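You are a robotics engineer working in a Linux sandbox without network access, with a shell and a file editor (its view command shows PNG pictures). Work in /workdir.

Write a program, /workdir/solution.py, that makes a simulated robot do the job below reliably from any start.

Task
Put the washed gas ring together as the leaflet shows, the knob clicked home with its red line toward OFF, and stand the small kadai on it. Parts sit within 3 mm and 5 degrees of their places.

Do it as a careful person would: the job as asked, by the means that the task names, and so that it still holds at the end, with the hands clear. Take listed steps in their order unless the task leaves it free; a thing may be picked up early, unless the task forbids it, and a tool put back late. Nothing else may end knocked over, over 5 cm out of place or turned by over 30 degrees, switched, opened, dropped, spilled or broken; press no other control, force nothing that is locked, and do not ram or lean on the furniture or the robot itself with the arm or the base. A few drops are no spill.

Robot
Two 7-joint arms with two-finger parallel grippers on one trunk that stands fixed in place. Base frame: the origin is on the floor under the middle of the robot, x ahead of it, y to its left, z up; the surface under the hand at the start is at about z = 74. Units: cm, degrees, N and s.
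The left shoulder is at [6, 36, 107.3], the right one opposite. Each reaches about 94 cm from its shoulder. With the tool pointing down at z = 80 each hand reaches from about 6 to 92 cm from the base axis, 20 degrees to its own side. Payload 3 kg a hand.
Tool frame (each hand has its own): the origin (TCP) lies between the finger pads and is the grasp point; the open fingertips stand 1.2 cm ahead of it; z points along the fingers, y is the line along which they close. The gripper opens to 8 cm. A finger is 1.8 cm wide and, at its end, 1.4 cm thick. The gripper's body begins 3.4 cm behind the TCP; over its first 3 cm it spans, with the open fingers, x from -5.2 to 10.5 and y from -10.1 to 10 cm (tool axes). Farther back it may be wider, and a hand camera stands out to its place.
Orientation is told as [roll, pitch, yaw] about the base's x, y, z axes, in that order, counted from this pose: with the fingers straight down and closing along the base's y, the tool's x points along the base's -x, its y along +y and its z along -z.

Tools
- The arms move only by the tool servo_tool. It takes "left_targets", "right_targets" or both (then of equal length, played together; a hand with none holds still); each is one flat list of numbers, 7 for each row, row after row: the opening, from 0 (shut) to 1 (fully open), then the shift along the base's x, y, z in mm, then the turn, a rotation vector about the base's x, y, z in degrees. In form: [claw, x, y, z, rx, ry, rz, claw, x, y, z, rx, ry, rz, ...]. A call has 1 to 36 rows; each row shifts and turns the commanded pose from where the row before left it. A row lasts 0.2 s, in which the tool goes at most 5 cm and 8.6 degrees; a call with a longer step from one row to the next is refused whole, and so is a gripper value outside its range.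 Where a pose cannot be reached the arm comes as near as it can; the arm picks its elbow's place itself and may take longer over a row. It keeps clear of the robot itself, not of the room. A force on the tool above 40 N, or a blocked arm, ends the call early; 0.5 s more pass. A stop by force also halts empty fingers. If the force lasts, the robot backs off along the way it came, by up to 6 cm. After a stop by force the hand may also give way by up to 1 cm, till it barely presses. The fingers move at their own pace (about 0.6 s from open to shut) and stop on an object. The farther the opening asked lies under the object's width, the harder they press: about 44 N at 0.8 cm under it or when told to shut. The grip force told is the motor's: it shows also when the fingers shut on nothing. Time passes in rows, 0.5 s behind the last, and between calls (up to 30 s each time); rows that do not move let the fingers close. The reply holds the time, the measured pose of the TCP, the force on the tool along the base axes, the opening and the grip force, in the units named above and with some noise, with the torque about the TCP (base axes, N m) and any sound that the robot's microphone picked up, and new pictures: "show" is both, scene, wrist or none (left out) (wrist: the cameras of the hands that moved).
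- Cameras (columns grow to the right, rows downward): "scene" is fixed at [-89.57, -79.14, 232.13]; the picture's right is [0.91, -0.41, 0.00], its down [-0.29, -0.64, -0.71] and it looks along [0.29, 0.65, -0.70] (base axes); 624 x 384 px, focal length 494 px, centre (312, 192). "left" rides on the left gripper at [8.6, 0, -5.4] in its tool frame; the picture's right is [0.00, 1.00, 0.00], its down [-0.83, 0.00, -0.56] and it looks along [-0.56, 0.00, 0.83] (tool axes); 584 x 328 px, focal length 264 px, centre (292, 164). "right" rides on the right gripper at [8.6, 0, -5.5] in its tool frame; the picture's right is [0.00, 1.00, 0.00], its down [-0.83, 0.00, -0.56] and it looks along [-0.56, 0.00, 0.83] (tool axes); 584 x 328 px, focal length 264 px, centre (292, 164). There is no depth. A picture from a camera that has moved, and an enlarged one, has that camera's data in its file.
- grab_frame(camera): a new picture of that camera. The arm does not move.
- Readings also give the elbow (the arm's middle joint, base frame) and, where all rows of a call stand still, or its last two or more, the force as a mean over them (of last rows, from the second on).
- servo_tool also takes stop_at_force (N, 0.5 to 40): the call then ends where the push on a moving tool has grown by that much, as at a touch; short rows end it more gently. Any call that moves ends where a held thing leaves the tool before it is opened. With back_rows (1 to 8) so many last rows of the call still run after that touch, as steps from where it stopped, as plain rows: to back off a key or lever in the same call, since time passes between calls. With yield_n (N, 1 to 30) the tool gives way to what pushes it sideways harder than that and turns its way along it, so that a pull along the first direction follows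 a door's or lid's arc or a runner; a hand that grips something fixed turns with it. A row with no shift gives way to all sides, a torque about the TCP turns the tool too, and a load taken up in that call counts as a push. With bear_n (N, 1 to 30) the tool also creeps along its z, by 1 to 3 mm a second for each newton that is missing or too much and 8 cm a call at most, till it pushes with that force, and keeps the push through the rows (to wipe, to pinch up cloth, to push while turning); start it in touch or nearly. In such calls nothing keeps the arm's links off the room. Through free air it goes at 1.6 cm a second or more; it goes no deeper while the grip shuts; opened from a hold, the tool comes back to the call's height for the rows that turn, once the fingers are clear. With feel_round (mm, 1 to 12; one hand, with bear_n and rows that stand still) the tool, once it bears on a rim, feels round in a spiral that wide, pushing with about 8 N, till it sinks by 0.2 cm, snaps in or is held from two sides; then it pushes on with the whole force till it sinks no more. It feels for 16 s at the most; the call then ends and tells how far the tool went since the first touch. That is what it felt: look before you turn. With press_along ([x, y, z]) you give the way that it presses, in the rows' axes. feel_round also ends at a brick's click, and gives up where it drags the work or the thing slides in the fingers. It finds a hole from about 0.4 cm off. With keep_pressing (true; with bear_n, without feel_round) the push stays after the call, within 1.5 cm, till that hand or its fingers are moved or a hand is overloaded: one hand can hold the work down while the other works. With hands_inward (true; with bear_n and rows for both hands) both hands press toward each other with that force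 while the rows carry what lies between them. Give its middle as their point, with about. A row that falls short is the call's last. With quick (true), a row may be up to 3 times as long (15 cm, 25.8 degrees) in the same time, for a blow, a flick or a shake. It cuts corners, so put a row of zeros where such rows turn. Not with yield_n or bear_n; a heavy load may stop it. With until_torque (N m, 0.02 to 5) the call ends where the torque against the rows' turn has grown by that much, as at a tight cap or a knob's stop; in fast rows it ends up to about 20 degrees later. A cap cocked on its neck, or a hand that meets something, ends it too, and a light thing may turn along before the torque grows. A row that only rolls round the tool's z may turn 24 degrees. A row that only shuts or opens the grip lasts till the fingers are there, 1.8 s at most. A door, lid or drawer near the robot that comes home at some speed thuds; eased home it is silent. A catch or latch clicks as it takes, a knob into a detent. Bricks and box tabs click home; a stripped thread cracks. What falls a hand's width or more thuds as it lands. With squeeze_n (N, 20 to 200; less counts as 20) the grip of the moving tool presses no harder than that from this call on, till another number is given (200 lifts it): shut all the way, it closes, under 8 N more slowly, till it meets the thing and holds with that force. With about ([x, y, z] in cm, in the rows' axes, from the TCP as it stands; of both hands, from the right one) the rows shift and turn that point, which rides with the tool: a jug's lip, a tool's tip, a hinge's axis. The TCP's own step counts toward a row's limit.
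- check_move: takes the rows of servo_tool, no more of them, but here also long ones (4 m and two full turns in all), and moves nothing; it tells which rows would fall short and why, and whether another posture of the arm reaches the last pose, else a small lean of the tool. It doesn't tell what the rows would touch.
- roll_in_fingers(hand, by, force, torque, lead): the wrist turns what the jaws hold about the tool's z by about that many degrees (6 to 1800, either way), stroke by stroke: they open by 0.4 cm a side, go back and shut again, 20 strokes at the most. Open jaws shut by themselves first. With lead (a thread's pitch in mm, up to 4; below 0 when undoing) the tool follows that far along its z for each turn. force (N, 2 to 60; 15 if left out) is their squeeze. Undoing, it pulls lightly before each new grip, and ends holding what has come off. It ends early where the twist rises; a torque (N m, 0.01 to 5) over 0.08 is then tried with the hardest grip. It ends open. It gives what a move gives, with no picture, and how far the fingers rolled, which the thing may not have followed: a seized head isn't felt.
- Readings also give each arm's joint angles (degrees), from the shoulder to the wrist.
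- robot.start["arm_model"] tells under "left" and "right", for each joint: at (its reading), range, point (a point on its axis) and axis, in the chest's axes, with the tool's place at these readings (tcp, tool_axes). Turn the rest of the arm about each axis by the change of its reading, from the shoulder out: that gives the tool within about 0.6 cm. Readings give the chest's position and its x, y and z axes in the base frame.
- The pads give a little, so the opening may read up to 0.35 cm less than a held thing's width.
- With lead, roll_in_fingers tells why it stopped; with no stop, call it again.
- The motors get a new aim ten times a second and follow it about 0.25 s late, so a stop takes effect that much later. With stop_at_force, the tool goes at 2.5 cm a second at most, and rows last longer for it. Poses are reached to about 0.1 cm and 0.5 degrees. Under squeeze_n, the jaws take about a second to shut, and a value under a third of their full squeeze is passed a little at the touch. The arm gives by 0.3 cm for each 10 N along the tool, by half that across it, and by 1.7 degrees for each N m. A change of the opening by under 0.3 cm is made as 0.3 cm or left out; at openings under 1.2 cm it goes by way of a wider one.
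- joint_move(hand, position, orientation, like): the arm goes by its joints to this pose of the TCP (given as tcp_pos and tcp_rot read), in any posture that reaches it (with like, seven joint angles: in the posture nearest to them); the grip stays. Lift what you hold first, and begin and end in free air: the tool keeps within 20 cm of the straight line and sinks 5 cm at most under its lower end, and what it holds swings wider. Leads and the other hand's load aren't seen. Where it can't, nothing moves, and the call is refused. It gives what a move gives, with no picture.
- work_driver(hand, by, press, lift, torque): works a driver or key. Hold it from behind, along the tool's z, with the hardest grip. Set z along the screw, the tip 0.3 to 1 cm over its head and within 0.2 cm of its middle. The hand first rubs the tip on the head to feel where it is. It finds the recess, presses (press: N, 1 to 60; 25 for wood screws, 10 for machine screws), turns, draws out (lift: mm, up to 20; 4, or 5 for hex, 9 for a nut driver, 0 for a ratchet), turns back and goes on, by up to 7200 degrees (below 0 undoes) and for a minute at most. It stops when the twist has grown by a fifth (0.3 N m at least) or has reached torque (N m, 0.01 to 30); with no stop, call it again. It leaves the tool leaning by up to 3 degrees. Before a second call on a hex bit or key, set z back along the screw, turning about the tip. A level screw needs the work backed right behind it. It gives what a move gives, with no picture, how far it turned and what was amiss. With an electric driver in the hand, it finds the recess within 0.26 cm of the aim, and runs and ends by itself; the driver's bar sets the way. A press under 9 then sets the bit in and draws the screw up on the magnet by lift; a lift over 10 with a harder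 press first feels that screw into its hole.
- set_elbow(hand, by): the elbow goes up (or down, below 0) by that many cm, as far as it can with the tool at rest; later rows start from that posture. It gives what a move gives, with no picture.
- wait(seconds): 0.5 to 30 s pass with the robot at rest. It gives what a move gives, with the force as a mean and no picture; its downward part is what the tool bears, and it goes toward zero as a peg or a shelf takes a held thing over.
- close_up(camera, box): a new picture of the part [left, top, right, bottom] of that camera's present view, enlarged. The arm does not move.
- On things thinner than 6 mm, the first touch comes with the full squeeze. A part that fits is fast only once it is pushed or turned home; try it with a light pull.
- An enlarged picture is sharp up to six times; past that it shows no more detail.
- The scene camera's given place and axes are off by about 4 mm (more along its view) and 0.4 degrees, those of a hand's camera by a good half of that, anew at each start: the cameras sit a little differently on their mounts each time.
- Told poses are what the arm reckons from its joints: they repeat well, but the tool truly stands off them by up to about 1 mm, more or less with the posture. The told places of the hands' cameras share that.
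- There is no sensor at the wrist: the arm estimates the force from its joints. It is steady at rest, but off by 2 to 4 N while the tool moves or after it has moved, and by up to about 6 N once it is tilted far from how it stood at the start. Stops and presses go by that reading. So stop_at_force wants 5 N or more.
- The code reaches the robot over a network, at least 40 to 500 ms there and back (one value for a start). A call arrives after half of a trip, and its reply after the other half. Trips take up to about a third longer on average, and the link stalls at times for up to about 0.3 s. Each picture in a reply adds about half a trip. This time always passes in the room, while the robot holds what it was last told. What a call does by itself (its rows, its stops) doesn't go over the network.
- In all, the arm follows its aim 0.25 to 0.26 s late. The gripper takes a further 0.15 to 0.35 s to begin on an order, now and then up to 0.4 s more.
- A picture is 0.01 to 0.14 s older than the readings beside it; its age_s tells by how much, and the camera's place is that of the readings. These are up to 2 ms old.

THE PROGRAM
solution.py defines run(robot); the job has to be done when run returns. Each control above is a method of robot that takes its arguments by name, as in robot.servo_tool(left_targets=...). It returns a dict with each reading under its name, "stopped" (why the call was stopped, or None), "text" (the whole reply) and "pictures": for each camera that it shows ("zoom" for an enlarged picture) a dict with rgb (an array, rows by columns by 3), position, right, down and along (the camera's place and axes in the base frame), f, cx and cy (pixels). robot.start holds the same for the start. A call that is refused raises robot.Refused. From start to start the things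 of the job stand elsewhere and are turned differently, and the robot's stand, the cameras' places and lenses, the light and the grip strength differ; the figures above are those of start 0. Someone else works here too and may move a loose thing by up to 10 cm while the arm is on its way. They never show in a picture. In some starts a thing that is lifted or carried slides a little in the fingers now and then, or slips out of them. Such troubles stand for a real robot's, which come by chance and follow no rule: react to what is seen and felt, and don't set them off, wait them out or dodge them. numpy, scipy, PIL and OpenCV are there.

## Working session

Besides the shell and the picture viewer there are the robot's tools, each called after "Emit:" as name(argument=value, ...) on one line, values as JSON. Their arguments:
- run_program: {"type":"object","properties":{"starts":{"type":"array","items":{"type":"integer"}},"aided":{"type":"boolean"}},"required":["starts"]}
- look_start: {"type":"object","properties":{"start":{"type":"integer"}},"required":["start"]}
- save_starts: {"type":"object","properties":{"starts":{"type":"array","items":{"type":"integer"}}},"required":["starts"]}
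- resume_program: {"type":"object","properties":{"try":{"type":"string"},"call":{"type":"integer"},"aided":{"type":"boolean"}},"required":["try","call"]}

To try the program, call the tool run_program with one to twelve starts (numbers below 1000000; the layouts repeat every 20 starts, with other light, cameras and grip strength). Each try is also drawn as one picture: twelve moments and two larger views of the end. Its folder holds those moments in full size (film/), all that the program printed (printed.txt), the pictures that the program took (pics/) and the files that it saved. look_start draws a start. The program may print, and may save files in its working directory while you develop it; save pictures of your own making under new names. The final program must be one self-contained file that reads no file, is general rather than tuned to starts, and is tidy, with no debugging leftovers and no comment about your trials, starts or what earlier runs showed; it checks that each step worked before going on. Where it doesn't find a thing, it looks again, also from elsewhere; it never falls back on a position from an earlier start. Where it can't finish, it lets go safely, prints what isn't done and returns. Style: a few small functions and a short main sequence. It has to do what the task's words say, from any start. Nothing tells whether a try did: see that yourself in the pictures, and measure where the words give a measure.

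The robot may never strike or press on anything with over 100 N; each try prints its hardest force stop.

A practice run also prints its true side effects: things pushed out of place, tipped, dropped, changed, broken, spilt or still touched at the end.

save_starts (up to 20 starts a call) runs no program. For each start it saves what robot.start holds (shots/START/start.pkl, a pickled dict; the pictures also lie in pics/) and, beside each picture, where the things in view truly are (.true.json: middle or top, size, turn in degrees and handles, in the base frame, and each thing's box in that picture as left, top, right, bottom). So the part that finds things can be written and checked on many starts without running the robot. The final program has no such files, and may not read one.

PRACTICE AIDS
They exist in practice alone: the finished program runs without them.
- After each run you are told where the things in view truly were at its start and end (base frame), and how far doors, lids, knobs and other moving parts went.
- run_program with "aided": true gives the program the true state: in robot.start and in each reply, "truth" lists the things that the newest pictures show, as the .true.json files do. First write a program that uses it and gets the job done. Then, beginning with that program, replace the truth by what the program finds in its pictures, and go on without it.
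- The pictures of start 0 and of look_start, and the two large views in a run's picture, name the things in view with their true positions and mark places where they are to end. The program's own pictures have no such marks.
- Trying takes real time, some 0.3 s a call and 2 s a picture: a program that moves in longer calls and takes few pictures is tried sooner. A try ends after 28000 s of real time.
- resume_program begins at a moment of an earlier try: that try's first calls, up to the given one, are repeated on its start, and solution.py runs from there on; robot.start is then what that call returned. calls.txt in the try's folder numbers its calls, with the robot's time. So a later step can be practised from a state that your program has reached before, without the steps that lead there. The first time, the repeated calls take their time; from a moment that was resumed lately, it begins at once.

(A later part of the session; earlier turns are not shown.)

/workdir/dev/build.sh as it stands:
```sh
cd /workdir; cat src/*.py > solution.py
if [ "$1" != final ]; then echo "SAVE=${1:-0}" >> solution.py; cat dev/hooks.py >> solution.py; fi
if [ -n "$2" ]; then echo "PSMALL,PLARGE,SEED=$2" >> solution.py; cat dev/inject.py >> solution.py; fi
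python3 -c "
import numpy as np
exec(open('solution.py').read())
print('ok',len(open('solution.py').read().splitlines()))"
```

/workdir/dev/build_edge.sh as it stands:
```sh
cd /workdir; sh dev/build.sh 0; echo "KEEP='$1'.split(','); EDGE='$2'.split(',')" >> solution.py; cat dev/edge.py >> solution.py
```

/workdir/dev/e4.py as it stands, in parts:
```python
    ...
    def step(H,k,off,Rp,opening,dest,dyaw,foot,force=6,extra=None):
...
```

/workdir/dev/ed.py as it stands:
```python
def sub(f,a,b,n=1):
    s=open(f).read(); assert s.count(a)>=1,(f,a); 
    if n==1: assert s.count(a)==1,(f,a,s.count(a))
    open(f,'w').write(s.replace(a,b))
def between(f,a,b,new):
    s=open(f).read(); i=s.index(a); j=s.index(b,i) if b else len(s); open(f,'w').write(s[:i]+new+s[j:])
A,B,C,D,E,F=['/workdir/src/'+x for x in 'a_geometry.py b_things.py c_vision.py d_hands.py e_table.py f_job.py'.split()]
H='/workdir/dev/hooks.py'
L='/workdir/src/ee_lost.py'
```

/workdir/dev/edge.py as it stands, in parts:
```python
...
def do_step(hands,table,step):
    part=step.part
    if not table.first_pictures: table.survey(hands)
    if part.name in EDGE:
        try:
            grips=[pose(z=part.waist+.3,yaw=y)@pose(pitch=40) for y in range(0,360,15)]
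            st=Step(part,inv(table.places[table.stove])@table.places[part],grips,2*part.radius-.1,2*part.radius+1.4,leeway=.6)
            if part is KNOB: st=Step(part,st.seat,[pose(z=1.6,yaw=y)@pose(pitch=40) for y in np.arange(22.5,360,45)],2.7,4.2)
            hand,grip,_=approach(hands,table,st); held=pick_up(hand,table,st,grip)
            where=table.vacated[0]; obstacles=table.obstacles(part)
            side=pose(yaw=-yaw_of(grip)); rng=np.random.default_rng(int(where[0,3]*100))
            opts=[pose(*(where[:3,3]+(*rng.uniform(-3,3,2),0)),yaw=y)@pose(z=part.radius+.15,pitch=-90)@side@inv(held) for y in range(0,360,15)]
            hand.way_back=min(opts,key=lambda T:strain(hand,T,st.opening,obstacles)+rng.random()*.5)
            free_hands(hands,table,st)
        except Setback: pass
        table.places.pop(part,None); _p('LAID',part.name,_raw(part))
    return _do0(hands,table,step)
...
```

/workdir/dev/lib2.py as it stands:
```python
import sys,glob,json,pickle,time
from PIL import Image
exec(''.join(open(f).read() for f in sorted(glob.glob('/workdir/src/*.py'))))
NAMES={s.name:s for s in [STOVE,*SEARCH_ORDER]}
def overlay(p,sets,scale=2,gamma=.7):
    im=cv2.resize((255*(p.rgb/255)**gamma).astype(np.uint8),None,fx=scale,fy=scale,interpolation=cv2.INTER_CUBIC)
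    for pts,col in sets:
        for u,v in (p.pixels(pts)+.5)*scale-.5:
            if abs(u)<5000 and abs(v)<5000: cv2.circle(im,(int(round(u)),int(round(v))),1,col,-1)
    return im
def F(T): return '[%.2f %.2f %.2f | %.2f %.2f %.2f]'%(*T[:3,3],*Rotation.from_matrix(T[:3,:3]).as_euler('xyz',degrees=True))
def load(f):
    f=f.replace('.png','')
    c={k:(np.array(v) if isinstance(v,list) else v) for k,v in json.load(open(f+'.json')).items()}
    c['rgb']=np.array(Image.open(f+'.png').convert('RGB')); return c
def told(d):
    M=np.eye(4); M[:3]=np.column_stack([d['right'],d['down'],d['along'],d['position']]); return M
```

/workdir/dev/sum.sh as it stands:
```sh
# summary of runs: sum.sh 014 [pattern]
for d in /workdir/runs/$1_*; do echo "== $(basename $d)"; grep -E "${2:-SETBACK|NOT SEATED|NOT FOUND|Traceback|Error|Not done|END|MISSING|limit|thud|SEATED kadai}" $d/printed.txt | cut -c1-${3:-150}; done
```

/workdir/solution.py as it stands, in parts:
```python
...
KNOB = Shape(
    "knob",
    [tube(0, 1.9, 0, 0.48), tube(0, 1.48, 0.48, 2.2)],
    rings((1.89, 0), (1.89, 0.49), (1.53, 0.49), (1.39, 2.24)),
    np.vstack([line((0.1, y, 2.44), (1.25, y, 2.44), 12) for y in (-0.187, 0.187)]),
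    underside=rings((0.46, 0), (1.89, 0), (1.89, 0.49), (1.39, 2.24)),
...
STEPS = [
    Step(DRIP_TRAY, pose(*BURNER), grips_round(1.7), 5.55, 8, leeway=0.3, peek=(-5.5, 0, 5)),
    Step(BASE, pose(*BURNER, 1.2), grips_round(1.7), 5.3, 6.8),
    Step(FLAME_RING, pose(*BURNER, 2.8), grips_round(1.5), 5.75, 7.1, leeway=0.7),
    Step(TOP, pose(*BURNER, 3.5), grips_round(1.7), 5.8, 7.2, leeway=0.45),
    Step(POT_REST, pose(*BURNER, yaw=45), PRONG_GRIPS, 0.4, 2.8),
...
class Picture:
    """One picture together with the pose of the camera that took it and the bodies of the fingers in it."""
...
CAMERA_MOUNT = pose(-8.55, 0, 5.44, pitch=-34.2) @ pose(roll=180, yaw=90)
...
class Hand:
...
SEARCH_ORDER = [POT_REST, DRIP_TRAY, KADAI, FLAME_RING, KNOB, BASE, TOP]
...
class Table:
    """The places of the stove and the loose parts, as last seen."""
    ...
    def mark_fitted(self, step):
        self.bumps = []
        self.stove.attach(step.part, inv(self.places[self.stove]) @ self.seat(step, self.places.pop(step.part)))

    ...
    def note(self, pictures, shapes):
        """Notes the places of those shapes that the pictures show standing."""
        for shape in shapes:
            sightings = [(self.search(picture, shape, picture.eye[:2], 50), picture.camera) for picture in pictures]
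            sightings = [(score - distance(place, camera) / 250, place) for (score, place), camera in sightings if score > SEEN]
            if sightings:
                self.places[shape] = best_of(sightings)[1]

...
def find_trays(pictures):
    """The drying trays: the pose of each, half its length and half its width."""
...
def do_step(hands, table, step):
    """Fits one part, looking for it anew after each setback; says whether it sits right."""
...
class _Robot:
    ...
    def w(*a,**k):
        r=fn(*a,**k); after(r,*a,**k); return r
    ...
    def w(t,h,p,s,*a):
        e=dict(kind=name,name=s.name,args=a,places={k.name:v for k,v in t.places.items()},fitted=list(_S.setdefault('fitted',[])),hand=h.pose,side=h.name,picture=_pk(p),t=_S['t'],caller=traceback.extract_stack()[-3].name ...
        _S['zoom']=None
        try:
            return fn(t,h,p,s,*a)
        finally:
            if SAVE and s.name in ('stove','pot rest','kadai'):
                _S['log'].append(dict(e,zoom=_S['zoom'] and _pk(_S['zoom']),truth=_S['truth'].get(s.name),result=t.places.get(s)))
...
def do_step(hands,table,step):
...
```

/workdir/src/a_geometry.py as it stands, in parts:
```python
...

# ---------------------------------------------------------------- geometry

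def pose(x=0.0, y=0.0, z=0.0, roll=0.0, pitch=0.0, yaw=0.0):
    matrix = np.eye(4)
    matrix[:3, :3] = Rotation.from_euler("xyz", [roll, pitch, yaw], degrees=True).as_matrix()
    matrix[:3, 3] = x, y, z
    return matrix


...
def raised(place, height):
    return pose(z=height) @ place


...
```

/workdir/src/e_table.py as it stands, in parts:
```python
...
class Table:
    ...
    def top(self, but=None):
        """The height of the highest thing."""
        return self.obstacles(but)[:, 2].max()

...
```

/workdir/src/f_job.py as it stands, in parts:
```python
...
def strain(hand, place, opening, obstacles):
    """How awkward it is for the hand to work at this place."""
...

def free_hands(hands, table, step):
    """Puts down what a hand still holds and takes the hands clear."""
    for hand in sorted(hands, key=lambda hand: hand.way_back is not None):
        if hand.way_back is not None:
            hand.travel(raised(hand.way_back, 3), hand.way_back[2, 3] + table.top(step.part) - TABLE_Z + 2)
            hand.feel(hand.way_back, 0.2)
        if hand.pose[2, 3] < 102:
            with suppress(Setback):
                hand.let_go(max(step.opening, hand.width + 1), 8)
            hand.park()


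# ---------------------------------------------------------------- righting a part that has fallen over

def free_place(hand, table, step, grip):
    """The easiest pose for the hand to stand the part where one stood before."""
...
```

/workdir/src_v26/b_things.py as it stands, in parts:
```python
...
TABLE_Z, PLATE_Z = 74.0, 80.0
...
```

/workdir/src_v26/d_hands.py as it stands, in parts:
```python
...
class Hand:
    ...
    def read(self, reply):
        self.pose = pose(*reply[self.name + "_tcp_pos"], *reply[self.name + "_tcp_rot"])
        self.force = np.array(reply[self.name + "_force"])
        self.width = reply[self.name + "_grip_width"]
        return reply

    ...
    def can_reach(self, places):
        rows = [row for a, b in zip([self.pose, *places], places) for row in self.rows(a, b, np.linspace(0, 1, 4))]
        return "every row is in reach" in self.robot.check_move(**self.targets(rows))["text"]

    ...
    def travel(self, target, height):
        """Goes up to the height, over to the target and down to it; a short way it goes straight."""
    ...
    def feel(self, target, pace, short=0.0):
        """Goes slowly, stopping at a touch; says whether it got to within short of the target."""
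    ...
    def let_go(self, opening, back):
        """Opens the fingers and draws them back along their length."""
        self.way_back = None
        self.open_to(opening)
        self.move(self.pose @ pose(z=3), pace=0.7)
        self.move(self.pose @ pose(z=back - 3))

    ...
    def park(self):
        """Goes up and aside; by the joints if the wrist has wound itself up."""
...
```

```bash
cd /workdir; cat > /tmp/e.py <<'E'
exec(open('/workdir/dev/ed.py').read())
between(F,'def free_hands','# ------','''def free_hands(hands, table, step):
    """Puts down what a hand still holds, where it came from or else right below, and takes the hands clear."""
    for hand in sorted(hands, key=lambda hand: hand.way_back is not None):
        if hand.way_back is not None:
            with suppress(Setback):
                hand.travel(raised(hand.way_back, 3), hand.way_back[2, 3] + table.top(step.part) - TABLE_Z + 2)
        if hand.way_back is not None:
            hand.feel(raised(hand.pose, hand.way_back[2, 3] - hand.pose[2, 3]), 0.2)
        if hand.pose[2, 3] < 102:
            with suppress(Setback):
                hand.let_go(max(step.opening, hand.width + 1), 8)
            hand.park()


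''')
sub('/workdir/dev/edge.py','where=table.vacated[0]','where=table.vacated[-1]')
sub('/workdir/dev/edge.py','rng.uniform(-3,3,2)','rng.uniform(-1,1,2)')
sub('/workdir/dev/edge.py','''            hand.way_back=min(opts,key=lambda T:strain(hand,T,st.opening,obstacles)+rng.random()*.5)''','''            hand.way_back=next(T for T in sorted(opts,key=lambda T:strain(hand,T,st.opening,obstacles)+rng.random()*.5) if hand.can_reach([raised(hand.pose,8),raised(T,8),T]))''')
E
python3 /tmp/e.py; sh dev/build_edge.sh "drip tray,burner base,flame ring,knob" "burner base,flame ring,knob"; sh dev/sum.sh 029 "LAID|spots|EXAM|SET UP|SEATED" 170
```

```text
ok 1264
== 029_start26
  76.2 #45 SEATED drip tray [-0.09 -0.05 -0.03 | 0.0 -0.0 -0.0] TRUE [-0.06 -0.13  0.  ] yaw 0 tilt 0
 141.7 #72 LAID burner base true [36.6, 42.2, 75.5] tilt 180 age 9
 149.0 #76 spots burner base [[36.8, 42.1, 75.6], [47.8, 21.5, 82.6], [44.6, 20.9, 82.6], [50.6, 15.5, 82.6]] true [36.6, 42.2, 75.5] tilt 180 age 0
 180.7 #87 EXAMINE burner base ['o011'] score 0.56 (array([36.6, 42.2, 75.6]), 'tilt 180') true [36.6, 42.2, 75.5] tilt 180 age 0
 284.6 #124 SET UPRIGHT burner base true [41.5, -8.3, 75.5] tilt 0 age 6
 332.7 #154 SEATED burner base [0.01 -0.03 -0.07 | -0.0 -0.0 0.0] TRUE [ 0.03 -0.02  0.  ] yaw 0 tilt 0
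 375.3 #172 LAID flame ring true [37.4, 41.7, 88.7] tilt 81 age 9
== 029_start29
  44.1 #23 spots drip tray [[43.3, 55.7, 75.0], [44.1, 53.7, 78.8]] true [43.2, 55.6, 75.0] tilt 0 age 0
  72.6 #34 EXAMINE drip tray ['o003'] score 0.65 (array([43.2, 55.7, 74.9]), 'tilt 1') true [43.2, 55.6, 75.0] tilt 0 age 0
 122.8 #64 SEATED drip tray [0.05 -0.08 -0.06 | 0.0 0.0 -0.0] TRUE [ 0.01 -0.11  0.  ] yaw 0 tilt 0
 155.2 #80 LAID burner base true [45.6, 37.5, 87.3] tilt 64 age 7
== 029_start33
  56.2 #36 SEATED drip tray [-0.00 -0.09 -0.12 | 0.0 0.0 -0.0] TRUE [-0.08 -0.05  0.  ] yaw 0 tilt 0
  93.3 #54 LAID burner base true [41.2, 49.0, 87.2] tilt 71 age 4
== 029_start40
  52.5 #36 SEATED drip tray [0.02 0.04 -0.15 | 0.0 0.0 0.0] TRUE [ 0.01 -0.01  0.  ] yaw 0 tilt 0
  85.8 #54 LAID burner base true [39.3, 48.8, 87.5] tilt 65 age 4
```

Emit:
run_program(starts=[26,33,40,29], aided=true)

```text
start 26: the program ran to its end; ended at 749 s after 333 calls; force stops 2, the hardest at 45 N; side effects: none; picture: runs/030_start26/film.png
truly, at the start (base frame, cm): single gas ring middle [44.9, 12.6, 78.2], turned -96.0 degrees; round drip tray middle [38.1, 48.4, 75.0], turned -93.0 degrees; grey burner base middle [41.5, -8.2, 75.5], turned -90.0 degrees; brass flame ring middle [34.5, -14.2, 75.0], turned -90.0 degrees; black burner top middle [41.5, -20.2, 75.1], turned -90.0 degrees; four prong pot rest middle [54.4, 38.8, 77.4], turned -93.0 degrees; small aluminium kadai middle [55.0, -17.0, 77.5], turned -90.0 degrees; black gas ring knob middle [37.3, -33.1, 75.2], turned -66.0 degrees; teal drying tray middle [47.0, -17.0, 74.6], turned -90.0 degrees; gas ring leaflet middle [78.0, 14.4, 87.3], turned -91.0 degrees; yellow napkin middle [66.1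, -46.0, 74.6], its own corners [[58.6, -45.8, 74.1], [48.4, -55.4, 74.2], [67.1, -39.8, 74.2], [85.5, -39.3, 74.9]], 54% lying open; blue drying tray middle [47.0, 42.7, 74.6], turned -93.0 degrees
truly, at the end (base frame, cm): single gas ring middle [44.9, 12.6, 78.2], turned -96.0 degrees; round drip tray middle [47.6, 12.3, 80.6], turned -98.0 degrees; grey burner base middle [47.7, 12.2, 82.3], turned -138.0 degrees; brass flame ring middle [33.0, -16.3, 77.3], turned 16.0 degrees; black burner top middle [41.6, -21.2, 75.1], turned -89.0 degrees; four prong pot rest middle [54.4, 38.8, 77.4], turned -93.0 degrees; small aluminium kadai middle [55.0, -17.7, 77.5], turned -89.0 degrees; black gas ring knob middle [37.7, -34.8, 75.2], turned -66.0 degrees; blue drying tray middle [47.0, 42.7, 74.6], turned -93.0 degrees
3, -6.7, 77.2], [48.0, -6.5, 77.2], [45.4, -6.7, 77.2], [51.7, -16.9, 75.1]] true [33.0, -16.3, 77.3] tilt 90 age 0
 709.0 #318 EXAMINE flame ring ['o055'] score 0.11 (array([49. , -6.3, 79.4]), 'tilt 123') true [33.0, -16.3, 77.3] tilt 90 age 0
 733.9 #328 EXAMINE flame ring  score 0.00 False true [33.0, -16.3, 77.3] tilt 90 age 0
Not done: flame ring, knob
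 749.0 #333 END cpu 133

start 33: the program ran to its end; ended at 727 s after 364 calls; force stops 2, the hardest at 59 N; side effects: none; picture: runs/030_start33/film.png
truly, at the start (base frame, cm): single gas ring middle [56.1, 27.8, 78.2], turned -85.0 degrees; round drip tray middle [41.8, 62.4, 75.0], turned -86.0 degrees; grey burner base middle [47.1, 6.5, 75.5], turned -91.0 degrees; brass flame ring middle [40.0, 0.7, 75.0], turned -91.0 degrees; black burner top middle [46.9, -5.5, 75.1], turned -91.0 degrees; four prong pot rest middle [59.2, 54.9, 77.4], turned -86.0 degrees; small aluminium kadai middle [60.4, -2.6, 77.5], turned -91.0 degrees; black gas ring knob middle [37.9, -13.4, 75.6], turned 179.0 degrees; teal drying tray middle [52.4, -2.4, 74.6], turned -91.0 degrees; gas ring leaflet middle [82.9, 31.3, 87.3], turned -88.0 degrees; yellow napkin middle [71.1, -30.9, 74.6], its own corners [[63.7, -30.8, 74.1], [53.4, -40.4, 74.2], [72.1, -24.7, 74.2], [90.5, -24.3, 74.9]], 54% lying open; blue drying tray middle [51.4, 58.0, 74.6], turned -86.0 degrees
truly, at the end (base frame, cm): single gas ring middle [56.1, 27.8, 78.2], turned -85.0 degrees; round drip tray middle [58.9, 28.0, 80.6], turned -79.0 degrees; grey burner base middle [58.8, 28.1, 82.3], turned -131.0 degrees; brass flame ring middle [58.9, 28.1, 83.5], turned 159.0 degrees; black burner top middle [47.1, -4.7, 75.1], turned -92.0 degrees; four prong pot rest middle [59.2, 54.9, 77.4], turned -86.0 degrees; small aluminium kadai middle [60.7, -1.9, 77.5], turned -92.0 degrees; black gas ring knob middle [47.0, 19.5, 81.5], turned -85.0 degrees; blue drying tray middle [51.4, 58.0, 74.6], turned -86.0 degrees
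6    ! servo_tool  snap
 708.3 #356    row [46.85 19.58 82.18] [-0.5 -5.3 13.8] 2.75
 712.0 #358    open 4.2 w 4.16 F [ 1.6  0.  -0.3]
 715.6 #362    see r o057 knob score 0.64 vis 0.72 [46.95 19.51 80.31 | 0.0 -0.0 95.7]  err [-0.05  0.01  0.01] yaw 0.7 truetilt 0
 715.6 #362 SEATED knob [-0.04 -0.05 0.02 | 0.0 -0.0 0.6] TRUE [ 0.02 -0.01  0.  ] yaw 0 tilt 0
 726.5 #364 END cpu 85

start 40: the program ran to its end; ended at 2242 s after 952 calls; force stops 1, the hardest at 40 N; side effects: gr drip is still touched; picture: runs/030_start40/film.png
truly, at the start (base frame, cm): single gas ring middle [50.4, 29.3, 78.2], turned -90.0 degrees; round drip tray middle [37.3, 65.9, 75.0], turned -90.0 degrees; grey burner base middle [41.3, 7.5, 75.5], turned -90.0 degrees; brass flame ring middle [34.3, 1.5, 75.0], turned -90.0 degrees; black burner top middle [41.4, -4.5, 75.1], turned -90.0 degrees; four prong pot rest middle [54.1, 57.2, 77.4], turned -90.0 degrees; small aluminium kadai middle [54.9, -1.3, 77.5], turned -90.0 degrees; black gas ring knob middle [30.5, -18.4, 75.2], turned -154.0 degrees; teal drying tray middle [46.9, -1.3, 74.6], turned -90.0 degrees; gas ring leaflet middle [77.7, 32.4, 87.3], turned -94.0 degrees; blue drying tray middle [46.5, 60.8, 74.6], turned -90.0 degrees
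truly, at the end (base frame, cm): single gas ring middle [50.4, 29.2, 78.2], turned -90.0 degrees; round drip tray middle [34.0, -56.0, 108.4], turned -75.0 degrees; grey burner base middle [41.8, 6.7, 77.1], turned 166.0 degrees; brass flame ring middle [34.7, 1.5, 75.0], turned -90.0 degrees; black burner top middle [42.5, -6.5, 75.1], turned -89.0 degrees; four prong pot rest middle [54.1, 57.2, 77.4], turned -90.0 degrees; small aluminium kadai middle [55.2, -1.4, 77.5], turned -90.0 degrees; black gas ring knob middle [30.5, -18.4, 75.2], turned -154.0 degrees; blue drying tray middle [46.5, 60.8, 74.6], turned -90.0 degrees
t 90 age 0
2193.3 #936 EXAMINE burner base ['o179'] score 0.06 (array([61.2, -4.2, 78.8]), 'tilt 74') true [41.8, 6.7, 77.1] tilt 90 age 0
2217.9 #947 EXAMINE burner base ['o182'] score 0.09 (array([ 62.9, -66.1,  78.2]), 'tilt 131') true [41.8, 6.7, 77.1] tilt 90 age 0
Not done: burner base, flame ring, knob
2231.1 #948    open 6.8 w 1.98 F [-0.4  0.2 -0.4]
2242.4 #952 END cpu 493

start 29: the program ran to its end; ended at 709 s after 351 calls; force stops 3, the hardest at 52 N; side effects: none; picture: runs/030_start29/film.png
truly, at the start (base frame, cm): single gas ring middle [57.3, 18.4, 78.2], turned -176.0 degrees; round drip tray middle [42.9, 58.6, 75.0], turned -97.0 degrees; grey burner base middle [46.5, -3.2, 75.5], turned -90.0 degrees; brass flame ring middle [38.5, -7.9, 75.0], turned -170.0 degrees; black burner top middle [46.5, -15.2, 75.1], turned -90.0 degrees; four prong pot rest middle [58.5, 47.9, 77.4], turned -97.0 degrees; small aluminium kadai middle [60.0, -12.0, 77.5], turned -90.0 degrees; black gas ring knob middle [37.0, -20.6, 75.6], turned -50.0 degrees; teal drying tray middle [52.0, -12.0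, 74.6], turned -90.0 degrees; yellow napkin middle [71.1, -40.9, 74.6], its own corners [[63.7, -40.8, 74.1], [53.4, -50.4, 74.2], [72.1, -34.7, 74.2], [90.5, -34.3, 74.9]], 54% lying open; gas ring leaflet middle [81.2, 9.3, 87.3], turned -90.0 degrees
truly, at the end (base frame, cm): single gas ring middle [57.3, 18.4, 78.2], turned -176.0 degrees; round drip tray middle [57.4, 15.6, 80.6], turned -84.0 degrees; grey burner base middle [57.5, 15.6, 82.3], turned -112.0 degrees; brass flame ring middle [57.5, 15.6, 83.5], turned 160.0 degrees; black burner top middle [46.3, -14.0, 75.1], turned -92.0 degrees; four prong pot rest middle [58.5, 47.9, 77.4], turned -97.0 degrees; small aluminium kadai middle [59.9, -11.2, 77.5], turned -92.0 degrees; black gas ring knob middle [49.2, 27.7, 81.5], turned -176.0 degrees; blue drying tray middle [51.4, 52.3, 74.6], turned -97.0 degrees
.3 #343    ! servo_tool  snap
 693.3 #343    row [49.17 27.71 82.13] [-2.4 -2.1 12.1] 2.75
 696.4 #345    open 4.2 w 4.22 F [-0.1 -1.9 -0.6]
 700.2 #349    see l o056 knob score 0.62 vis 0.72 [49.17 27.76 80.30 | -0.0 0.0 4.3]  err [-0.03  0.06  0.  ] yaw 0.3 truetilt 0
 700.2 #349 SEATED knob [0.01 0.03 0.01 | -0.0 0.0 0.3] TRUE [0.07 0.04 0.  ] yaw 0 tilt 0
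 708.8 #351 END cpu 81
```

```bash
cd /workdir; for s in 26 33 29; do echo == $s; grep -E "LAID|spots|EXAM|SET UP|SEATED|SETBACK|HANDED|force on the tool (was|passed|ex)|#[0-9]+ grip" runs/030_start$s/printed.txt | cut -c1-165 | head -24; done
```

```text
== 26
  33.9 #16 grip drip tray left [38.29 48.47 76.10 | 0.0 0.0 -10.0] seat [47.76 12.19 80.00 | 0.0 -0.0 -6.2] lean 0 z 1.70 clear 1.3
  78.5 #45 SEATED drip tray [-0.00 0.13 -0.11 | 0.0 0.0 -0.0] TRUE [-0.07 -0.03  0.  ] yaw 0 tilt 0
  88.5 #48 grip burner base right [41.57 -8.43 75.92 | 0.0 25.0 105.0] seat [41.50 -8.18 74.40 | -0.0 0.0 0.0] lean 25 z 1.52 clear 0.9
 122.7 #65    ! servo_tool stopped in row 4 (right hand): the force on the tool passed its limit at 40 N (the reading None
 122.7 #65 SETBACK the right hand did not arrive: stopped in row 4 (right hand): the force on the tool passed its limit at 40 N (the readings are from after the stop
 138.0 #73 SETBACK the right hand did not arrive: out of reach [35.42, -32.43, 105.81]
 143.3 #74 LAID burner base true [41.9, -6.3, 75.5] tilt 0 age 5
 150.6 #78 spots burner base [[41.9, -6.3, 75.5], [47.8, 21.8, 82.6], [50.9, 15.3, 82.6], [43.7, 20.3, 82.6]] true [41.9, -6.3, 75.5] tilt 0 age 0
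 180.1 #89 EXAMINE burner base ['o011'] score 0.54 (array([41.9, -6.3, 75.4]), 'tilt 0') true [41.9, -6.3, 75.5] tilt 0 age 0
 180.1 #90 grip burner base right [41.92 -6.27 76.04 | -0.1 0.1 111.3] seat [47.68 12.09 81.20 | -0.0 0.0 -6.3] lean 0 z 1.70 clear 0.4
 233.2 #119 SEATED burner base [0.03 0.06 -0.07 | -0.0 -0.0 -0.0] TRUE [ 0.04 -0.12  0.  ] yaw 0 tilt 0
 233.2 #120 grip flame ring right [33.98 -14.50 75.61 | 0.0 10.0 30.0] seat [34.47 -14.22 74.40 | -0.0 0.0 -30.0] lean 10 z 1.21 clear 0.7
 242.2 #125 grip flame ring right [33.25 -15.74 75.71 | 0.0 10.0 4.6] seat [34.47 -14.22 74.40 | -0.0 0.0 0.0] lean 10 z 1.44 clear 1.8
 283.5 #149    ! servo_tool stopped in row 4 (right hand): the force on the tool passed its limit at 45 N (the reading None
 283.5 #149 SETBACK the right hand did not arrive: stopped in row 4 (right hand): the force on the tool passed its limit at 45 N (the readings are from after the sto
 304.4 #158 LAID flame ring true [33.0, -16.3, 77.3] tilt 90 age 1
 311.7 #162 spots flame ring [[61.5, -6.8, 75.1], [34.6, -30.7, 77.2], [41.3, -30.4, 77.2], [56.0, -29.0, 76.4]] true [33.0, -16.3, 77.3] tilt 90 age 0
 339.1 #173 EXAMINE flame ring ['o025'] score 0.21 (array([60. , -5.3, 76.2]), 'tilt 60') true [33.0, -16.3, 77.3] tilt 90 age 0
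 363.6 #183 EXAMINE flame ring ['o028'] score 0.11 (array([ 32.8, -31.2,  76.7]), 'tilt 113') true [33.0, -16.3, 77.3] tilt 90 age 0
 388.1 #193 EXAMINE flame ring ['o031'] score 0.09 (array([ 39.8, -30.6,  77.4]), 'tilt 65') true [33.0, -16.3, 77.3] tilt 90 age 0
 411.6 #203 EXAMINE flame ring ['o034'] score 0.20 (array([ 55.3, -27.5,  77.5]), 'tilt 52') true [33.0, -16.3, 77.3] tilt 90 age 0
 434.7 #209 spots flame ring [[54.1, -21.6, 75.1], [62.8, -15.5, 75.1], [49.1, 2.5, 82.8], [46.2, -30.3, 77.2]] true [33.0, -16.3, 77.3] tilt 90 age 0
 459.7 #220 EXAMINE flame ring ['o037'] score 0.00 (array([ 56. , -22.3,  77.3]), 'tilt 56') true [33.0, -16.3, 77.3] tilt 90 age 0
 479.8 #230 EXAMINE flame ring ['o038'] score 0.20 (array([ 63.7, -16.7,  76.6]), 'tilt 104') true [33.0, -16.3, 77.3] tilt 90 age 0
== 33
  18.3 #7 grip drip tray left [41.78 62.26 76.10 | -0.0 0.0 -0.0] seat [58.79 27.94 80.00 | 0.0 -0.0 4.8] lean 0 z 1.70 clear 1.3
  58.6 #36 SEATED drip tray [0.02 -0.03 -0.10 | 0.0 0.0 0.0] TRUE [ 0.02 -0.05  0.  ] yaw 0 tilt 0
  67.5 #39 grip burner base right [47.38 6.23 75.92 | 0.0 25.0 105.0] seat [47.31 6.49 74.40 | -0.0 -0.0 -0.0] lean 25 z 1.52 clear 0.9
 101.5 #58    ! servo_tool stopped in row 4 (right hand): the force on the tool passed its limit at 40 N (the reading None
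 101.5 #58 SETBACK the right hand did not arrive: stopped in row 4 (right hand): the force on the tool passed its limit at 40 N (the readings are from after the stop
 120.3 #66 LAID burner base true [47.6, 8.6, 75.5] tilt 0 age 7
 127.5 #70 spots burner base [[47.8, 8.6, 75.4], [61.6, 18.7, 82.6], [53.5, 19.2, 82.6], [63.8, 26.9, 82.6]] true [47.6, 8.6, 75.5] tilt 0 age 0
 159.3 #81 EXAMINE burner base ['o011'] score 0.55 (array([47.6,  8.5, 75.4]), 'tilt 0') true [47.6, 8.6, 75.5] tilt 0 age 0
 178.9 #86 grip burner base left [47.62 8.52 76.00 | -0.1 -0.1 -67.2] seat [58.78 27.91 81.20 | 0.0 -0.0 65.0] lean 0 z 1.70 clear 0.0
 220.0 #115 SEATED burner base [-0.02 0.02 -0.08 | 0.0 0.0 0.0] TRUE [-0.07  0.05  0.  ] yaw 0 tilt 0
 220.0 #116 grip flame ring left [39.69 0.94 75.61 | 0.0 10.0 -30.0] seat [40.18 0.66 74.40 | 0.0 0.0 0.0] lean 10 z 1.21 clear 1.0
 227.7 #121 grip flame ring left [39.11 -0.38 75.74 | -0.0 10.0 -19.0] seat [40.18 0.66 74.40 | 0.0 0.0 0.0] lean 10 z 1.44 clear 1.3
 255.5 #140 SETBACK the left hand did not arrive: stopped in row 27 (left hand): the arm was blocked (forearm on something outside); the commanded pose is now the me
 270.4 #148 SETBACK the left hand did not arrive: out of reach [36.74, 30.75, 106.16]
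 279.8 #149 LAID flame ring true [39.8, 4.2, 75.0] tilt 180 age 9
 286.9 #153 spots flame ring [[40.1, 4.3, 75.1], [40.4, 6.2, 77.2]] true [39.8, 4.2, 75.0] tilt 180 age 0
 317.2 #164 EXAMINE flame ring ['o025'] score 0.65 (array([39.8,  4.2, 75. ]), 'tilt 180') true [39.8, 4.2, 75.0] tilt 180 age 0
 333.7 #167 grip flame ring right [39.78 4.21 75.92 | -0.0 -0.2 33.3] seat [39.78 4.21 75.62 | -179.9 -0.2 3.3] lean 180 z -0.30 clear 1.1
 393.3 #193 HANDED OVER flame ring
 418.6 #202 SET UPRIGHT flame ring true [41.9, 62.5, 75.0] tilt 0 age 2
 418.6 #203 grip flame ring left [41.84 62.44 75.86 | 0.0 0.0 0.4] seat [58.84 27.97 82.80 | 0.0 0.0 4.9] lean 0 z 1.50 clear 1.5
 459.5 #232 SEATED flame ring [0.05 0.02 -0.05 | -0.0 0.0 -0.0] TRUE [0.03 0.04 0.  ] yaw 0 tilt 0
 459.5 #233 grip knob left [38.31 -13.06 76.49 | 0.0 10.0 -123.9] seat [38.10 -13.37 74.40 | -0.0 -0.0 -11.4] lean 10 z 2.09 clear 0.1
 468.6 #238 grip knob left [37.96 -13.23 76.68 | -0.0 10.0 -113.4] seat [38.10 -13.37 74.40 | -0.0 -0.0 -11.4] lean 10 z 2.32 clear 0.1
== 29
  19.6 #7 grip drip tray left [42.90 58.75 76.10 | 0.0 0.0 -10.0] seat [57.50 15.83 80.00 | -0.0 -0.0 3.9] lean 0 z 1.70 clear 1.3
  62.3 #36 SEATED drip tray [-0.08 0.08 -0.11 | 0.0 0.0 -0.0] TRUE [ 0.01 -0.11  0.  ] yaw 0 tilt 0
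  62.3 #37 grip burner base left [46.18 -2.56 76.01 | -0.0 10.0 -60.0] seat [46.46 -3.05 74.40 | 0.0 0.0 -0.0] lean 10 z 1.61 clear 0.6
  93.5 #55    ! servo_tool stopped in row 21 (left hand): the force on the tool passed its limit at 40 N (the reading None
  93.5 #55 SETBACK the left hand did not arrive: stopped in row 21 (left hand): the force on the tool passed its limit at 40 N (the readings are from after the stop)
 111.7 #63 LAID burner base true [47.3, -6.2, 75.5] tilt 0 age 7
 118.9 #67 spots burner base [[47.3, -6.2, 75.6], [52.5, 7.8, 82.6], [62.6, 15.8, 82.6], [52.8, 23.6, 82.6]] true [47.3, -6.2, 75.5] tilt 0 age 0
 148.7 #78 EXAMINE burner base ['o011'] score 0.54 (array([47.3, -6.2, 75.4]), 'tilt 0') true [47.3, -6.2, 75.5] tilt 0 age 0
 169.2 #81 grip burner base left [47.26 -6.24 76.03 | -0.1 0.3 -44.4] seat [57.49 15.83 81.20 | -0.0 0.0 -116.1] lean 0 z 1.70 clear 1.1
 212.9 #110 SEATED burner base [0.04 -0.00 -0.09 | -0.0 0.0 -0.0] TRUE [ 0.02 -0.01  0.  ] yaw 0 tilt 0
 212.9 #111 grip flame ring left [38.96 -7.51 75.61 | -0.0 10.0 -150.0] seat [38.47 -7.80 74.40 | 0.0 0.0 -30.0] lean 10 z 1.21 clear 0.6
 253.8 #132    ! servo_tool stopped in row 4 (left hand): the force on the tool passed its limit at 52 N (the readings None
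 253.8 #132 SETBACK the left hand did not arrive: stopped in row 4 (left hand): the force on the tool passed its limit at 52 N (the readings are from after the stop)
 265.2 #139 SETBACK the left hand did not arrive: out of reach [34.44, -0.57, 90.39]
 270.7 #140 LAID flame ring true [37.1, -4.3, 75.0] tilt 180 age 6
 277.9 #144 spots flame ring [[37.2, -4.1, 75.0], [38.0, -1.7, 77.2], [35.6, -20.1, 75.0]] true [37.1, -4.3, 75.0] tilt 180 age 0
 306.2 #155 EXAMINE flame ring ['o024'] score 0.66 (array([37.1, -4.3, 75. ]), 'tilt 180') true [37.1, -4.3, 75.0] tilt 180 age 0
 306.2 #156 grip flame ring right [37.11 -4.33 76.00 | 0.1 0.2 4.9] seat [37.11 -4.33 75.70 | 179.8 -0.1 -125.1] lean 180 z -0.30 clear 0.9
 374.6 #182 HANDED OVER flame ring
 398.0 #190 SET UPRIGHT flame ring true [43.2, 58.8, 75.0] tilt 0 age 2
 398.0 #191 grip flame ring left [42.91 58.66 75.88 | 0.0 0.0 -8.9] seat [57.46 15.77 82.80 | -0.0 0.0 3.6] lean 0 z 1.50 clear 1.8
 442.0 #220 SEATED flame ring [0.06 -0.04 -0.01 | 0.0 0.0 -0.0] TRUE [ 0.02 -0.01  0.  ] yaw 0 tilt 0
 442.0 #221 grip knob left [37.41 -20.35 76.49 | -0.0 10.0 -159.9] seat [37.06 -20.48 74.40 | -0.0 0.0 132.6] lean 10 z 2.09 clear 0.6
 452.5 #226 grip knob left [36.92 -19.94 76.50 | -0.0 10.0 -162.8] seat [37.06 -20.48 74.40 | -0.0 0.0 132.6] lean 10 z 2.09 clear 0.4
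```

```bash
cd /workdir; grep -E "LAID|spots|EXAM|SET UP|SEATED|SETBACK|HANDED|force on the tool (was|passed|ex)|#[0-9]+ grip|open" runs/030_start40/printed.txt | cut -c1-175 | head -44
```

```text
  17.9 #7 grip drip tray left [37.27 65.97 76.10 | 0.0 0.0 0.0] seat [53.28 29.28 80.00 | 0.0 -0.0 -0.6] lean 0 z 1.70 clear 1.3
  32.6 #16    open 0 w 5.55 F [-1.4  0.   1.5]
  55.1 #36 SEATED drip tray [-0.07 0.01 -0.09 | 0.0 0.0 0.0] TRUE [-0.09 -0.11  0.  ] yaw 0 tilt 0
  63.1 #39 grip burner base right [41.46 7.10 75.92 | -0.0 25.0 105.0] seat [41.39 7.36 74.40 | -0.0 -0.0 -0.0] lean 25 z 1.52 clear 0.8
  79.2 #48    open 0 w 5.19 F [-1.8  0.1  5.9]
  92.4 #57    ! servo_tool stopped in row 4 (right hand): the force on the tool passed its limit at 40 N (the reading None
  92.4 #57 SETBACK the right hand did not arrive: stopped in row 4 (right hand): the force on the tool passed its limit at 40 N (the readings are from after the stop); the com
  98.1 #61    open 6.800000000000001 w 6.79 F [-1.6  0.2  2.4]
 110.2 #65 LAID burner base true [41.8, 6.7, 77.1] tilt 90 age 6
 117.1 #69 spots burner base [[55.9, 19.3, 82.6], [42.6, -6.9, 76.2], [49.3, 19.6, 82.6], [42.4, 6.7, 75.4]] true [41.8, 6.7, 77.1] tilt 90 age 0
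 145.1 #80 EXAMINE burner base ['o011'] score 0.14 (array([56.9, 17.3, 80.5]), 'tilt 62') true [41.8, 6.7, 77.1] tilt 90 age 0
 174.6 #92 EXAMINE burner base ['o014'] score 0.29 (array([42.6, -6.4, 75.3]), 'tilt 173') true [41.8, 6.7, 77.1] tilt 90 age 0
 203.9 #104 EXAMINE burner base ['o017'] score 0.14 (array([51.2, 17.7, 81.7]), 'tilt 63') true [41.8, 6.7, 77.1] tilt 90 age 0
 226.3 #114 EXAMINE burner base ['o020'] score 0.23 (array([41.9,  7. , 77. ]), 'tilt 83') true [41.8, 6.7, 77.1] tilt 90 age 0
 251.1 #120 spots burner base [[63.4, 0.9, 75.4], [54.0, 29.6, 83.0], [51.1, -1.6, 75.4], [57.2, 20.0, 82.6]] true [41.8, 6.7, 77.1] tilt 90 age 0
 276.5 #131 EXAMINE burner base ['o023'] score 0.09 (array([63.5,  1.8, 76.5]), 'tilt 108') true [41.8, 6.7, 77.1] tilt 90 age 0
 300.2 #143 EXAMINE burner base ['o025'] score 0.52 (array([53.2, 29.2, 80.4]), 'tilt 169') true [41.8, 6.7, 77.1] tilt 90 age 0
 300.2 #144 grip burner base left [52.88 29.10 81.92 | 9.5 -6.3 -32.3] seat [52.97 29.14 81.43 | 173.6 -9.5 58.8] lean 180 z -0.50 clear 0.4
 313.5 #148 grip burner base left [52.79 29.18 82.34 | 2.8 6.3 -47.3] seat [52.97 29.14 81.43 | 173.6 -9.5 58.8] lean 180 z -0.50 clear 0.2
 327.7 #156    open 0 w 5.34 F [0.5 0.1 1.4]
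 329.2 #157 SETBACK the part has slipped out of the fingers [53.05, 29.33, 84.11]
 330.6 #158    open 6.8 w 6.79 F [0.5 0.1 1.3]
 346.1 #166 spots burner base [[42.5, -6.7, 76.2], [56.6, 19.8, 82.6], [49.1, 19.8, 82.6], [42.2, 6.8, 75.4]] true [41.8, 6.7, 77.1] tilt 90 age 0
 368.7 #177 EXAMINE burner base ['o031'] score 0.28 (array([42.5, -6.6, 75.3]), 'tilt 177') true [41.8, 6.7, 77.1] tilt 90 age 0
 396.6 #189 EXAMINE burner base ['o034'] score 0.17 (array([56.8, 21.7, 84. ]), 'tilt 92') true [41.8, 6.7, 77.1] tilt 90 age 0
 417.8 #199 EXAMINE burner base ['o037'] score 0.15 (array([50.4, 20.5, 82.6]), 'tilt 113') true [41.8, 6.7, 77.1] tilt 90 age 0
 438.7 #209 EXAMINE burner base ['o040'] score 0.21 (array([41.8,  6.7, 77. ]), 'tilt 89') true [41.8, 6.7, 77.1] tilt 90 age 0
 462.3 #215 spots burner base [[63.0, 1.0, 75.4], [54.0, 29.7, 83.0], [51.2, -1.5, 75.4], [63.0, 55.1, 77.1]] true [41.8, 6.7, 77.1] tilt 90 age 0
 485.9 #226 EXAMINE burner base ['o043'] score 0.14 (array([63.6,  1.5, 77. ]), 'tilt 109') true [41.8, 6.7, 77.1] tilt 90 age 0
 509.2 #238 EXAMINE burner base ['o046'] score 0.55 (array([53.2, 29.2, 80.3]), 'tilt 176') true [41.8, 6.7, 77.1] tilt 90 age 0
 509.2 #239 grip burner base left [53.31 29.20 81.80 | 1.9 3.9 11.3] seat [53.28 29.21 81.30 | -175.7 0.3 71.3] lean 180 z -0.50 clear 0.3
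 535.5 #247    open 0 w 5.42 F [-0.6  0.4  1.3]
 563.4 #260    open 0 w 0.0 F [-0.7 -1.3  3.6]
 563.4 #260 SETBACK the fingers did not close on the burner base [48.34, -2.68, 99.95]
 565.0 #261    open 6.8 w 6.79 F [-1.  -1.3  3.6]
 589.3 #269    open 6.8 w 6.79 F [-0.7  0.4  2.2]
 605.0 #277 spots burner base [[42.5, -6.6, 76.2], [56.0, 19.3, 82.6], [49.1, 19.9, 82.6], [42.5, 6.6, 75.4]] true [41.8, 6.7, 77.1] tilt 90 age 0
 628.2 #288 EXAMINE burner base ['o053'] score 0.29 (array([42.6, -6.6, 75.4]), 'tilt 173') true [41.8, 6.7, 77.1] tilt 90 age 0
 656.4 #300 EXAMINE burner base ['o056'] score 0.14 (array([56.4, 17.5, 81.5]), 'tilt 61') true [41.8, 6.7, 77.1] tilt 90 age 0
 677.7 #310 EXAMINE burner base ['o059'] score 0.18 (array([51. , 18.6, 83.7]), 'tilt 61') true [41.8, 6.7, 77.1] tilt 90 age 0
 698.2 #320 EXAMINE burner base ['o062'] score 0.21 (array([41.8,  6.7, 77. ]), 'tilt 89') true [41.8, 6.7, 77.1] tilt 90 age 0
 722.2 #326 spots burner base [[63.2, 1.0, 75.4], [51.2, -1.4, 75.4], [54.1, 29.1, 82.3], [57.2, 19.9, 82.6]] true [41.8, 6.7, 77.1] tilt 90 age 0
 747.5 #337 EXAMINE burner base ['o065'] score 0.13 (array([63.3,  1.8, 77.1]), 'tilt 111') true [41.8, 6.7, 77.1] tilt 90 age 0
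 775.9 #349 EXAMINE burner base  score 0.00 False true [41.8, 6.7, 77.1] tilt 90 age 0
```

```bash
cd /workdir; sed -n 366,371p runs/028_start26/calls.txt; python3 - <<'E'
import pickle,sys
exec(open('/workdir/dev/lib2.py').read())
d='/workdir/runs/028_start26/pics/'
import base64,zlib
out={n:load(d+n) for n in ('000_left','000_right','006_left','007_right')}
out={n:{k:v[k] for k in ('rgb','f','cx','cy','position','right','down','along')} for n,v in out.items()}
pickle.dump(out,open('/workdir/dev/r26.pkl','wb'))
E
cat > dev/res26.py <<'E'

_D=pickle.load(open('/workdir/dev/r26.pkl','rb'))
def _told(d):
    M=np.eye(4); M[:3]=np.column_stack([d['right'],d['down'],d['along'],d['position']]); return M
def _run(robot):
    st=dict(robot.start); st['pictures']={'left':_D['000_left'],'right':_D['000_right']}; w={k:st[k] for k in ('left_grip_width','right_grip_width')}
    st.update({k:7.99 for k in w}); robot.start=st
    hands,table=[Hand(robot,'left'),Hand(robot,'right')],Table()
    for h in hands: h.width=w[h.name+'_grip_width']
    table.first_pictures=[Picture(_D[n],_told(_D[n])@inv(CAMERA_MOUNT)@h.mount) for n,h in zip(('006_left','007_right'),hands)]
    table.trays=find_trays(table.first_pictures); table.note(table.first_pictures,[table.stove,*SEARCH_ORDER])
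    for s in STEPS[:6]: table.vacated.append(table.places[s.part])
    for s in STEPS[:5]: table.mark_fitted(s)
    table.places.pop(KNOB)
    print(do_step(hands,table,STEPS[5]))
E
sh dev/build.sh 0; cat dev/res26.py >> solution.py
```

```text
366 727.2 s close_up
367 728.9 s servo_tool
368 730.7 s servo_tool
369 734.3 s servo_tool
370 736.0 s servo_tool
371 738.2 s servo_tool
ok 1264
```

Emit:
resume_program(try="028_start26", call=369, aided=true)

```text
start 26: the program ran to its end; ended at 734 s after 0 calls; force stops 0; side effects: gr cap was dropped, not set down; gr crown was dropped, not set down; picture: runs/031_start26/film.png
truly, at the start (base frame, cm): single gas ring middle [44.9, 12.6, 78.2], turned -96.0 degrees; round drip tray middle [38.1, 48.4, 75.0], turned -93.0 degrees; grey burner base middle [41.5, -8.2, 75.5], turned -90.0 degrees; brass flame ring middle [34.5, -14.2, 75.0], turned -90.0 degrees; black burner top middle [41.5, -20.2, 75.1], turned -90.0 degrees; four prong pot rest middle [54.4, 38.8, 77.4], turned -93.0 degrees; small aluminium kadai middle [55.0, -17.0, 77.5], turned -90.0 degrees; black gas ring knob middle [37.3, -33.1, 75.2], turned -66.0 degrees; teal drying tray middle [47.0, -17.0, 74.6], turned -90.0 degrees; gas ring leaflet middle [78.0, 14.4, 87.3], turned -91.0 degrees; yellow napkin middle [66.1, -46.0, 74.6], its own corners [[58.6, -45.8, 74.1], [48.4, -55.4, 74.2], [67.1, -39.8, 74.2], [85.5, -39.3, 74.9]], 54% lying open; blue drying tray middle [47.0, 42.7, 74.6], turned -93.0 degrees
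truly, at the end (base frame, cm): single gas ring middle [44.9, 12.6, 78.2], turned -96.0 degrees; round drip tray middle [47.7, 12.2, 80.6], turned -100.0 degrees; grey burner base middle [47.6, 12.2, 82.3], turned -106.0 degrees; brass flame ring middle [47.7, 12.3, 83.5], turned -169.0 degrees; black burner top middle [47.6, 12.3, 84.2], turned -96.0 degrees; four prong pot rest middle [47.7, 12.2, 83.0], turned -97.0 degrees; small aluminium kadai middle [55.0, -17.0, 77.5], turned -90.0 degrees; black gas ring knob middle [33.5, -14.7, 76.0], turned 171.0 degrees; teal drying tray middle [47.0, -17.0, 74.6], turned -90.0 degrees; blue drying tray middle [47.0, 42.7, 74.6], turned -93.0 degrees; gas ring leaflet middle [78.0, 14.4, 87.3], turned -91.0 degrees
5)]
Traceback (most recent call last):
  File "solution.py", line 1261, in run
    try: _run(_Robot(robot))
         ~~~~^^^^^^^^^^^^^^^
  File "solution.py", line 1276, in _run
    for s in STEPS[:6]: table.vacated.append(table.places[s.part])
                                             ~~~~~~~~~~~~^^^^^^^^
KeyError: <<run_path>.Shape object at 0x7f6332795a50>
   0.0 #0 END cpu 4
```

```bash
cd /workdir; sed -i 's/^    for s in STEPS\[:6\]: table.vacated/    for s,xy in ((DRIP_TRAY,(38.1,48.4)),(BASE,(41.5,-8.2)),(FLAME_RING,(34.5,-14.2)),(TOP,(41.5,-20.2)),(KNOB,(37.3,-33.1))):\n        if s not in table.places: print("missing",s.name); table.places[s]=pose(*xy,74.4)\n&/' dev/res26.py; sh dev/build.sh 0; cat dev/res26.py >> solution.py; grep -E "survey|trays" runs/028_start26/printed.txt | cut -c1-150
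```

```text
ok 1264
   8.9 #6 trays [('[47.13 42.42 74.00 | 0.0 0.0 86.8]', 28.3, 35.7), ('[47.00 -16.75 74.00 | 0.0 0.0 90.0]', 28.5, 35.5)]
  26.0 #14 survey stove [34.62 9.39 80.00 | 0.0 -0.0 -6.5] err [-0.09 -0.05 -0.  ] yaw -0.5 truetilt 0
  26.0 #14 survey pot rest [54.52 38.80 74.40 | 0.0 0.0 42.0] err [ 0.12  0.   -0.  ] yaw 0.0 truetilt 0
  26.0 #14 survey drip tray [38.31 48.48 74.40 | 0.0 0.0 0.0] err [0.21 0.08 0.  ] yaw 0.0 truetilt 0
  26.0 #14 survey kadai [54.89 -17.20 74.40 | -0.0 -0.0 0.2] err [-0.11 -0.2   0.  ] yaw 0.2 truetilt 0
  26.0 #14 survey flame ring [34.40 -14.27 74.40 | -0.0 0.0 0.0] err [-0.1  -0.07  0.  ] yaw 0.0 truetilt 0
  26.0 #14 survey knob [37.32 -33.36 74.00 | -0.0 -0.0 135.6] err [ 0.02 -0.26 -0.  ] yaw 21.6 truetilt 0
  26.0 #14 survey burner base [41.43 -8.26 74.40 | 0.0 0.0 0.0] err [-0.07 -0.06  0.  ] yaw 0.0 truetilt 0
  26.0 #14 survey burner top [41.45 -20.28 74.40 | 0.0 -0.0 -0.0] err [-0.05 -0.08 -0.  ] yaw 0.0 truetilt 0
```

Emit:
resume_program(try="028_start26", call=369, aided=true)

```text
start 26: the program ran to its end; ended at 1204 s after 187 calls; force stops 0; side effects: gr cap was dropped, not set down; gr crown was dropped, not set down; picture: runs/032_start26/film.png
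truly, at the start (base frame, cm): single gas ring middle [44.9, 12.6, 78.2], turned -96.0 degrees; round drip tray middle [38.1, 48.4, 75.0], turned -93.0 degrees; grey burner base middle [41.5, -8.2, 75.5], turned -90.0 degrees; brass flame ring middle [34.5, -14.2, 75.0], turned -90.0 degrees; black burner top middle [41.5, -20.2, 75.1], turned -90.0 degrees; four prong pot rest middle [54.4, 38.8, 77.4], turned -93.0 degrees; small aluminium kadai middle [55.0, -17.0, 77.5], turned -90.0 degrees; black gas ring knob middle [37.3, -33.1, 75.2], turned -66.0 degrees; teal drying tray middle [47.0, -17.0, 74.6], turned -90.0 degrees; gas ring leaflet middle [78.0, 14.4, 87.3], turned -91.0 degrees; yellow napkin middle [66.1, -46.0, 74.6], its own corners [[58.6, -45.8, 74.1], [48.4, -55.4, 74.2], [67.1, -39.8, 74.2], [85.5, -39.3, 74.9]], 54% lying open; blue drying tray middle [47.0, 42.7, 74.6], turned -93.0 degrees
truly, at the end (base frame, cm): single gas ring middle [44.9, 12.6, 78.2], turned -96.0 degrees; round drip tray middle [47.7, 12.2, 80.6], turned -100.0 degrees; grey burner base middle [47.6, 12.2, 82.3], turned -106.0 degrees; brass flame ring middle [47.7, 12.3, 83.5], turned -169.0 degrees; black burner top middle [47.6, 12.3, 84.2], turned -96.0 degrees; four prong pot rest middle [47.7, 12.2, 83.0], turned -97.0 degrees; small aluminium kadai middle [55.0, -17.0, 77.5], turned -90.0 degrees; black gas ring knob middle [33.6, -14.8, 75.9], turned 171.0 degrees; yellow napkin middle [66.1, -46.0, 74.6], its own corners [[58.6, -45.8, 74.1], [48.4, -55.4, 74.2], [67.1, -39.8, 74.2], [85.5, -39.3, 74.9]], 54% lying open; blue drying tray middle [47.0, 42.7, 74.6], turned -93.0 degrees
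o032'] score 0.14 (array([ 48.4, -64.3,  77. ]), 'tilt 95') true [33.6, -14.8, 75.9] tilt 103 age 0
1178.3 #177 EXAMINE knob ['o035'] score 0.11 (array([ 44.9, -63.8,  77.2]), 'tilt 86') true [33.6, -14.8, 75.9] tilt 103 age 0
1203.2 #187 EXAMINE knob ['o038'] score 0.18 (array([ 65.4, -63.5,  77.4]), 'tilt 117') true [33.6, -14.8, 75.9] tilt 103 age 0
False
1203.2 #187 END cpu 114
```

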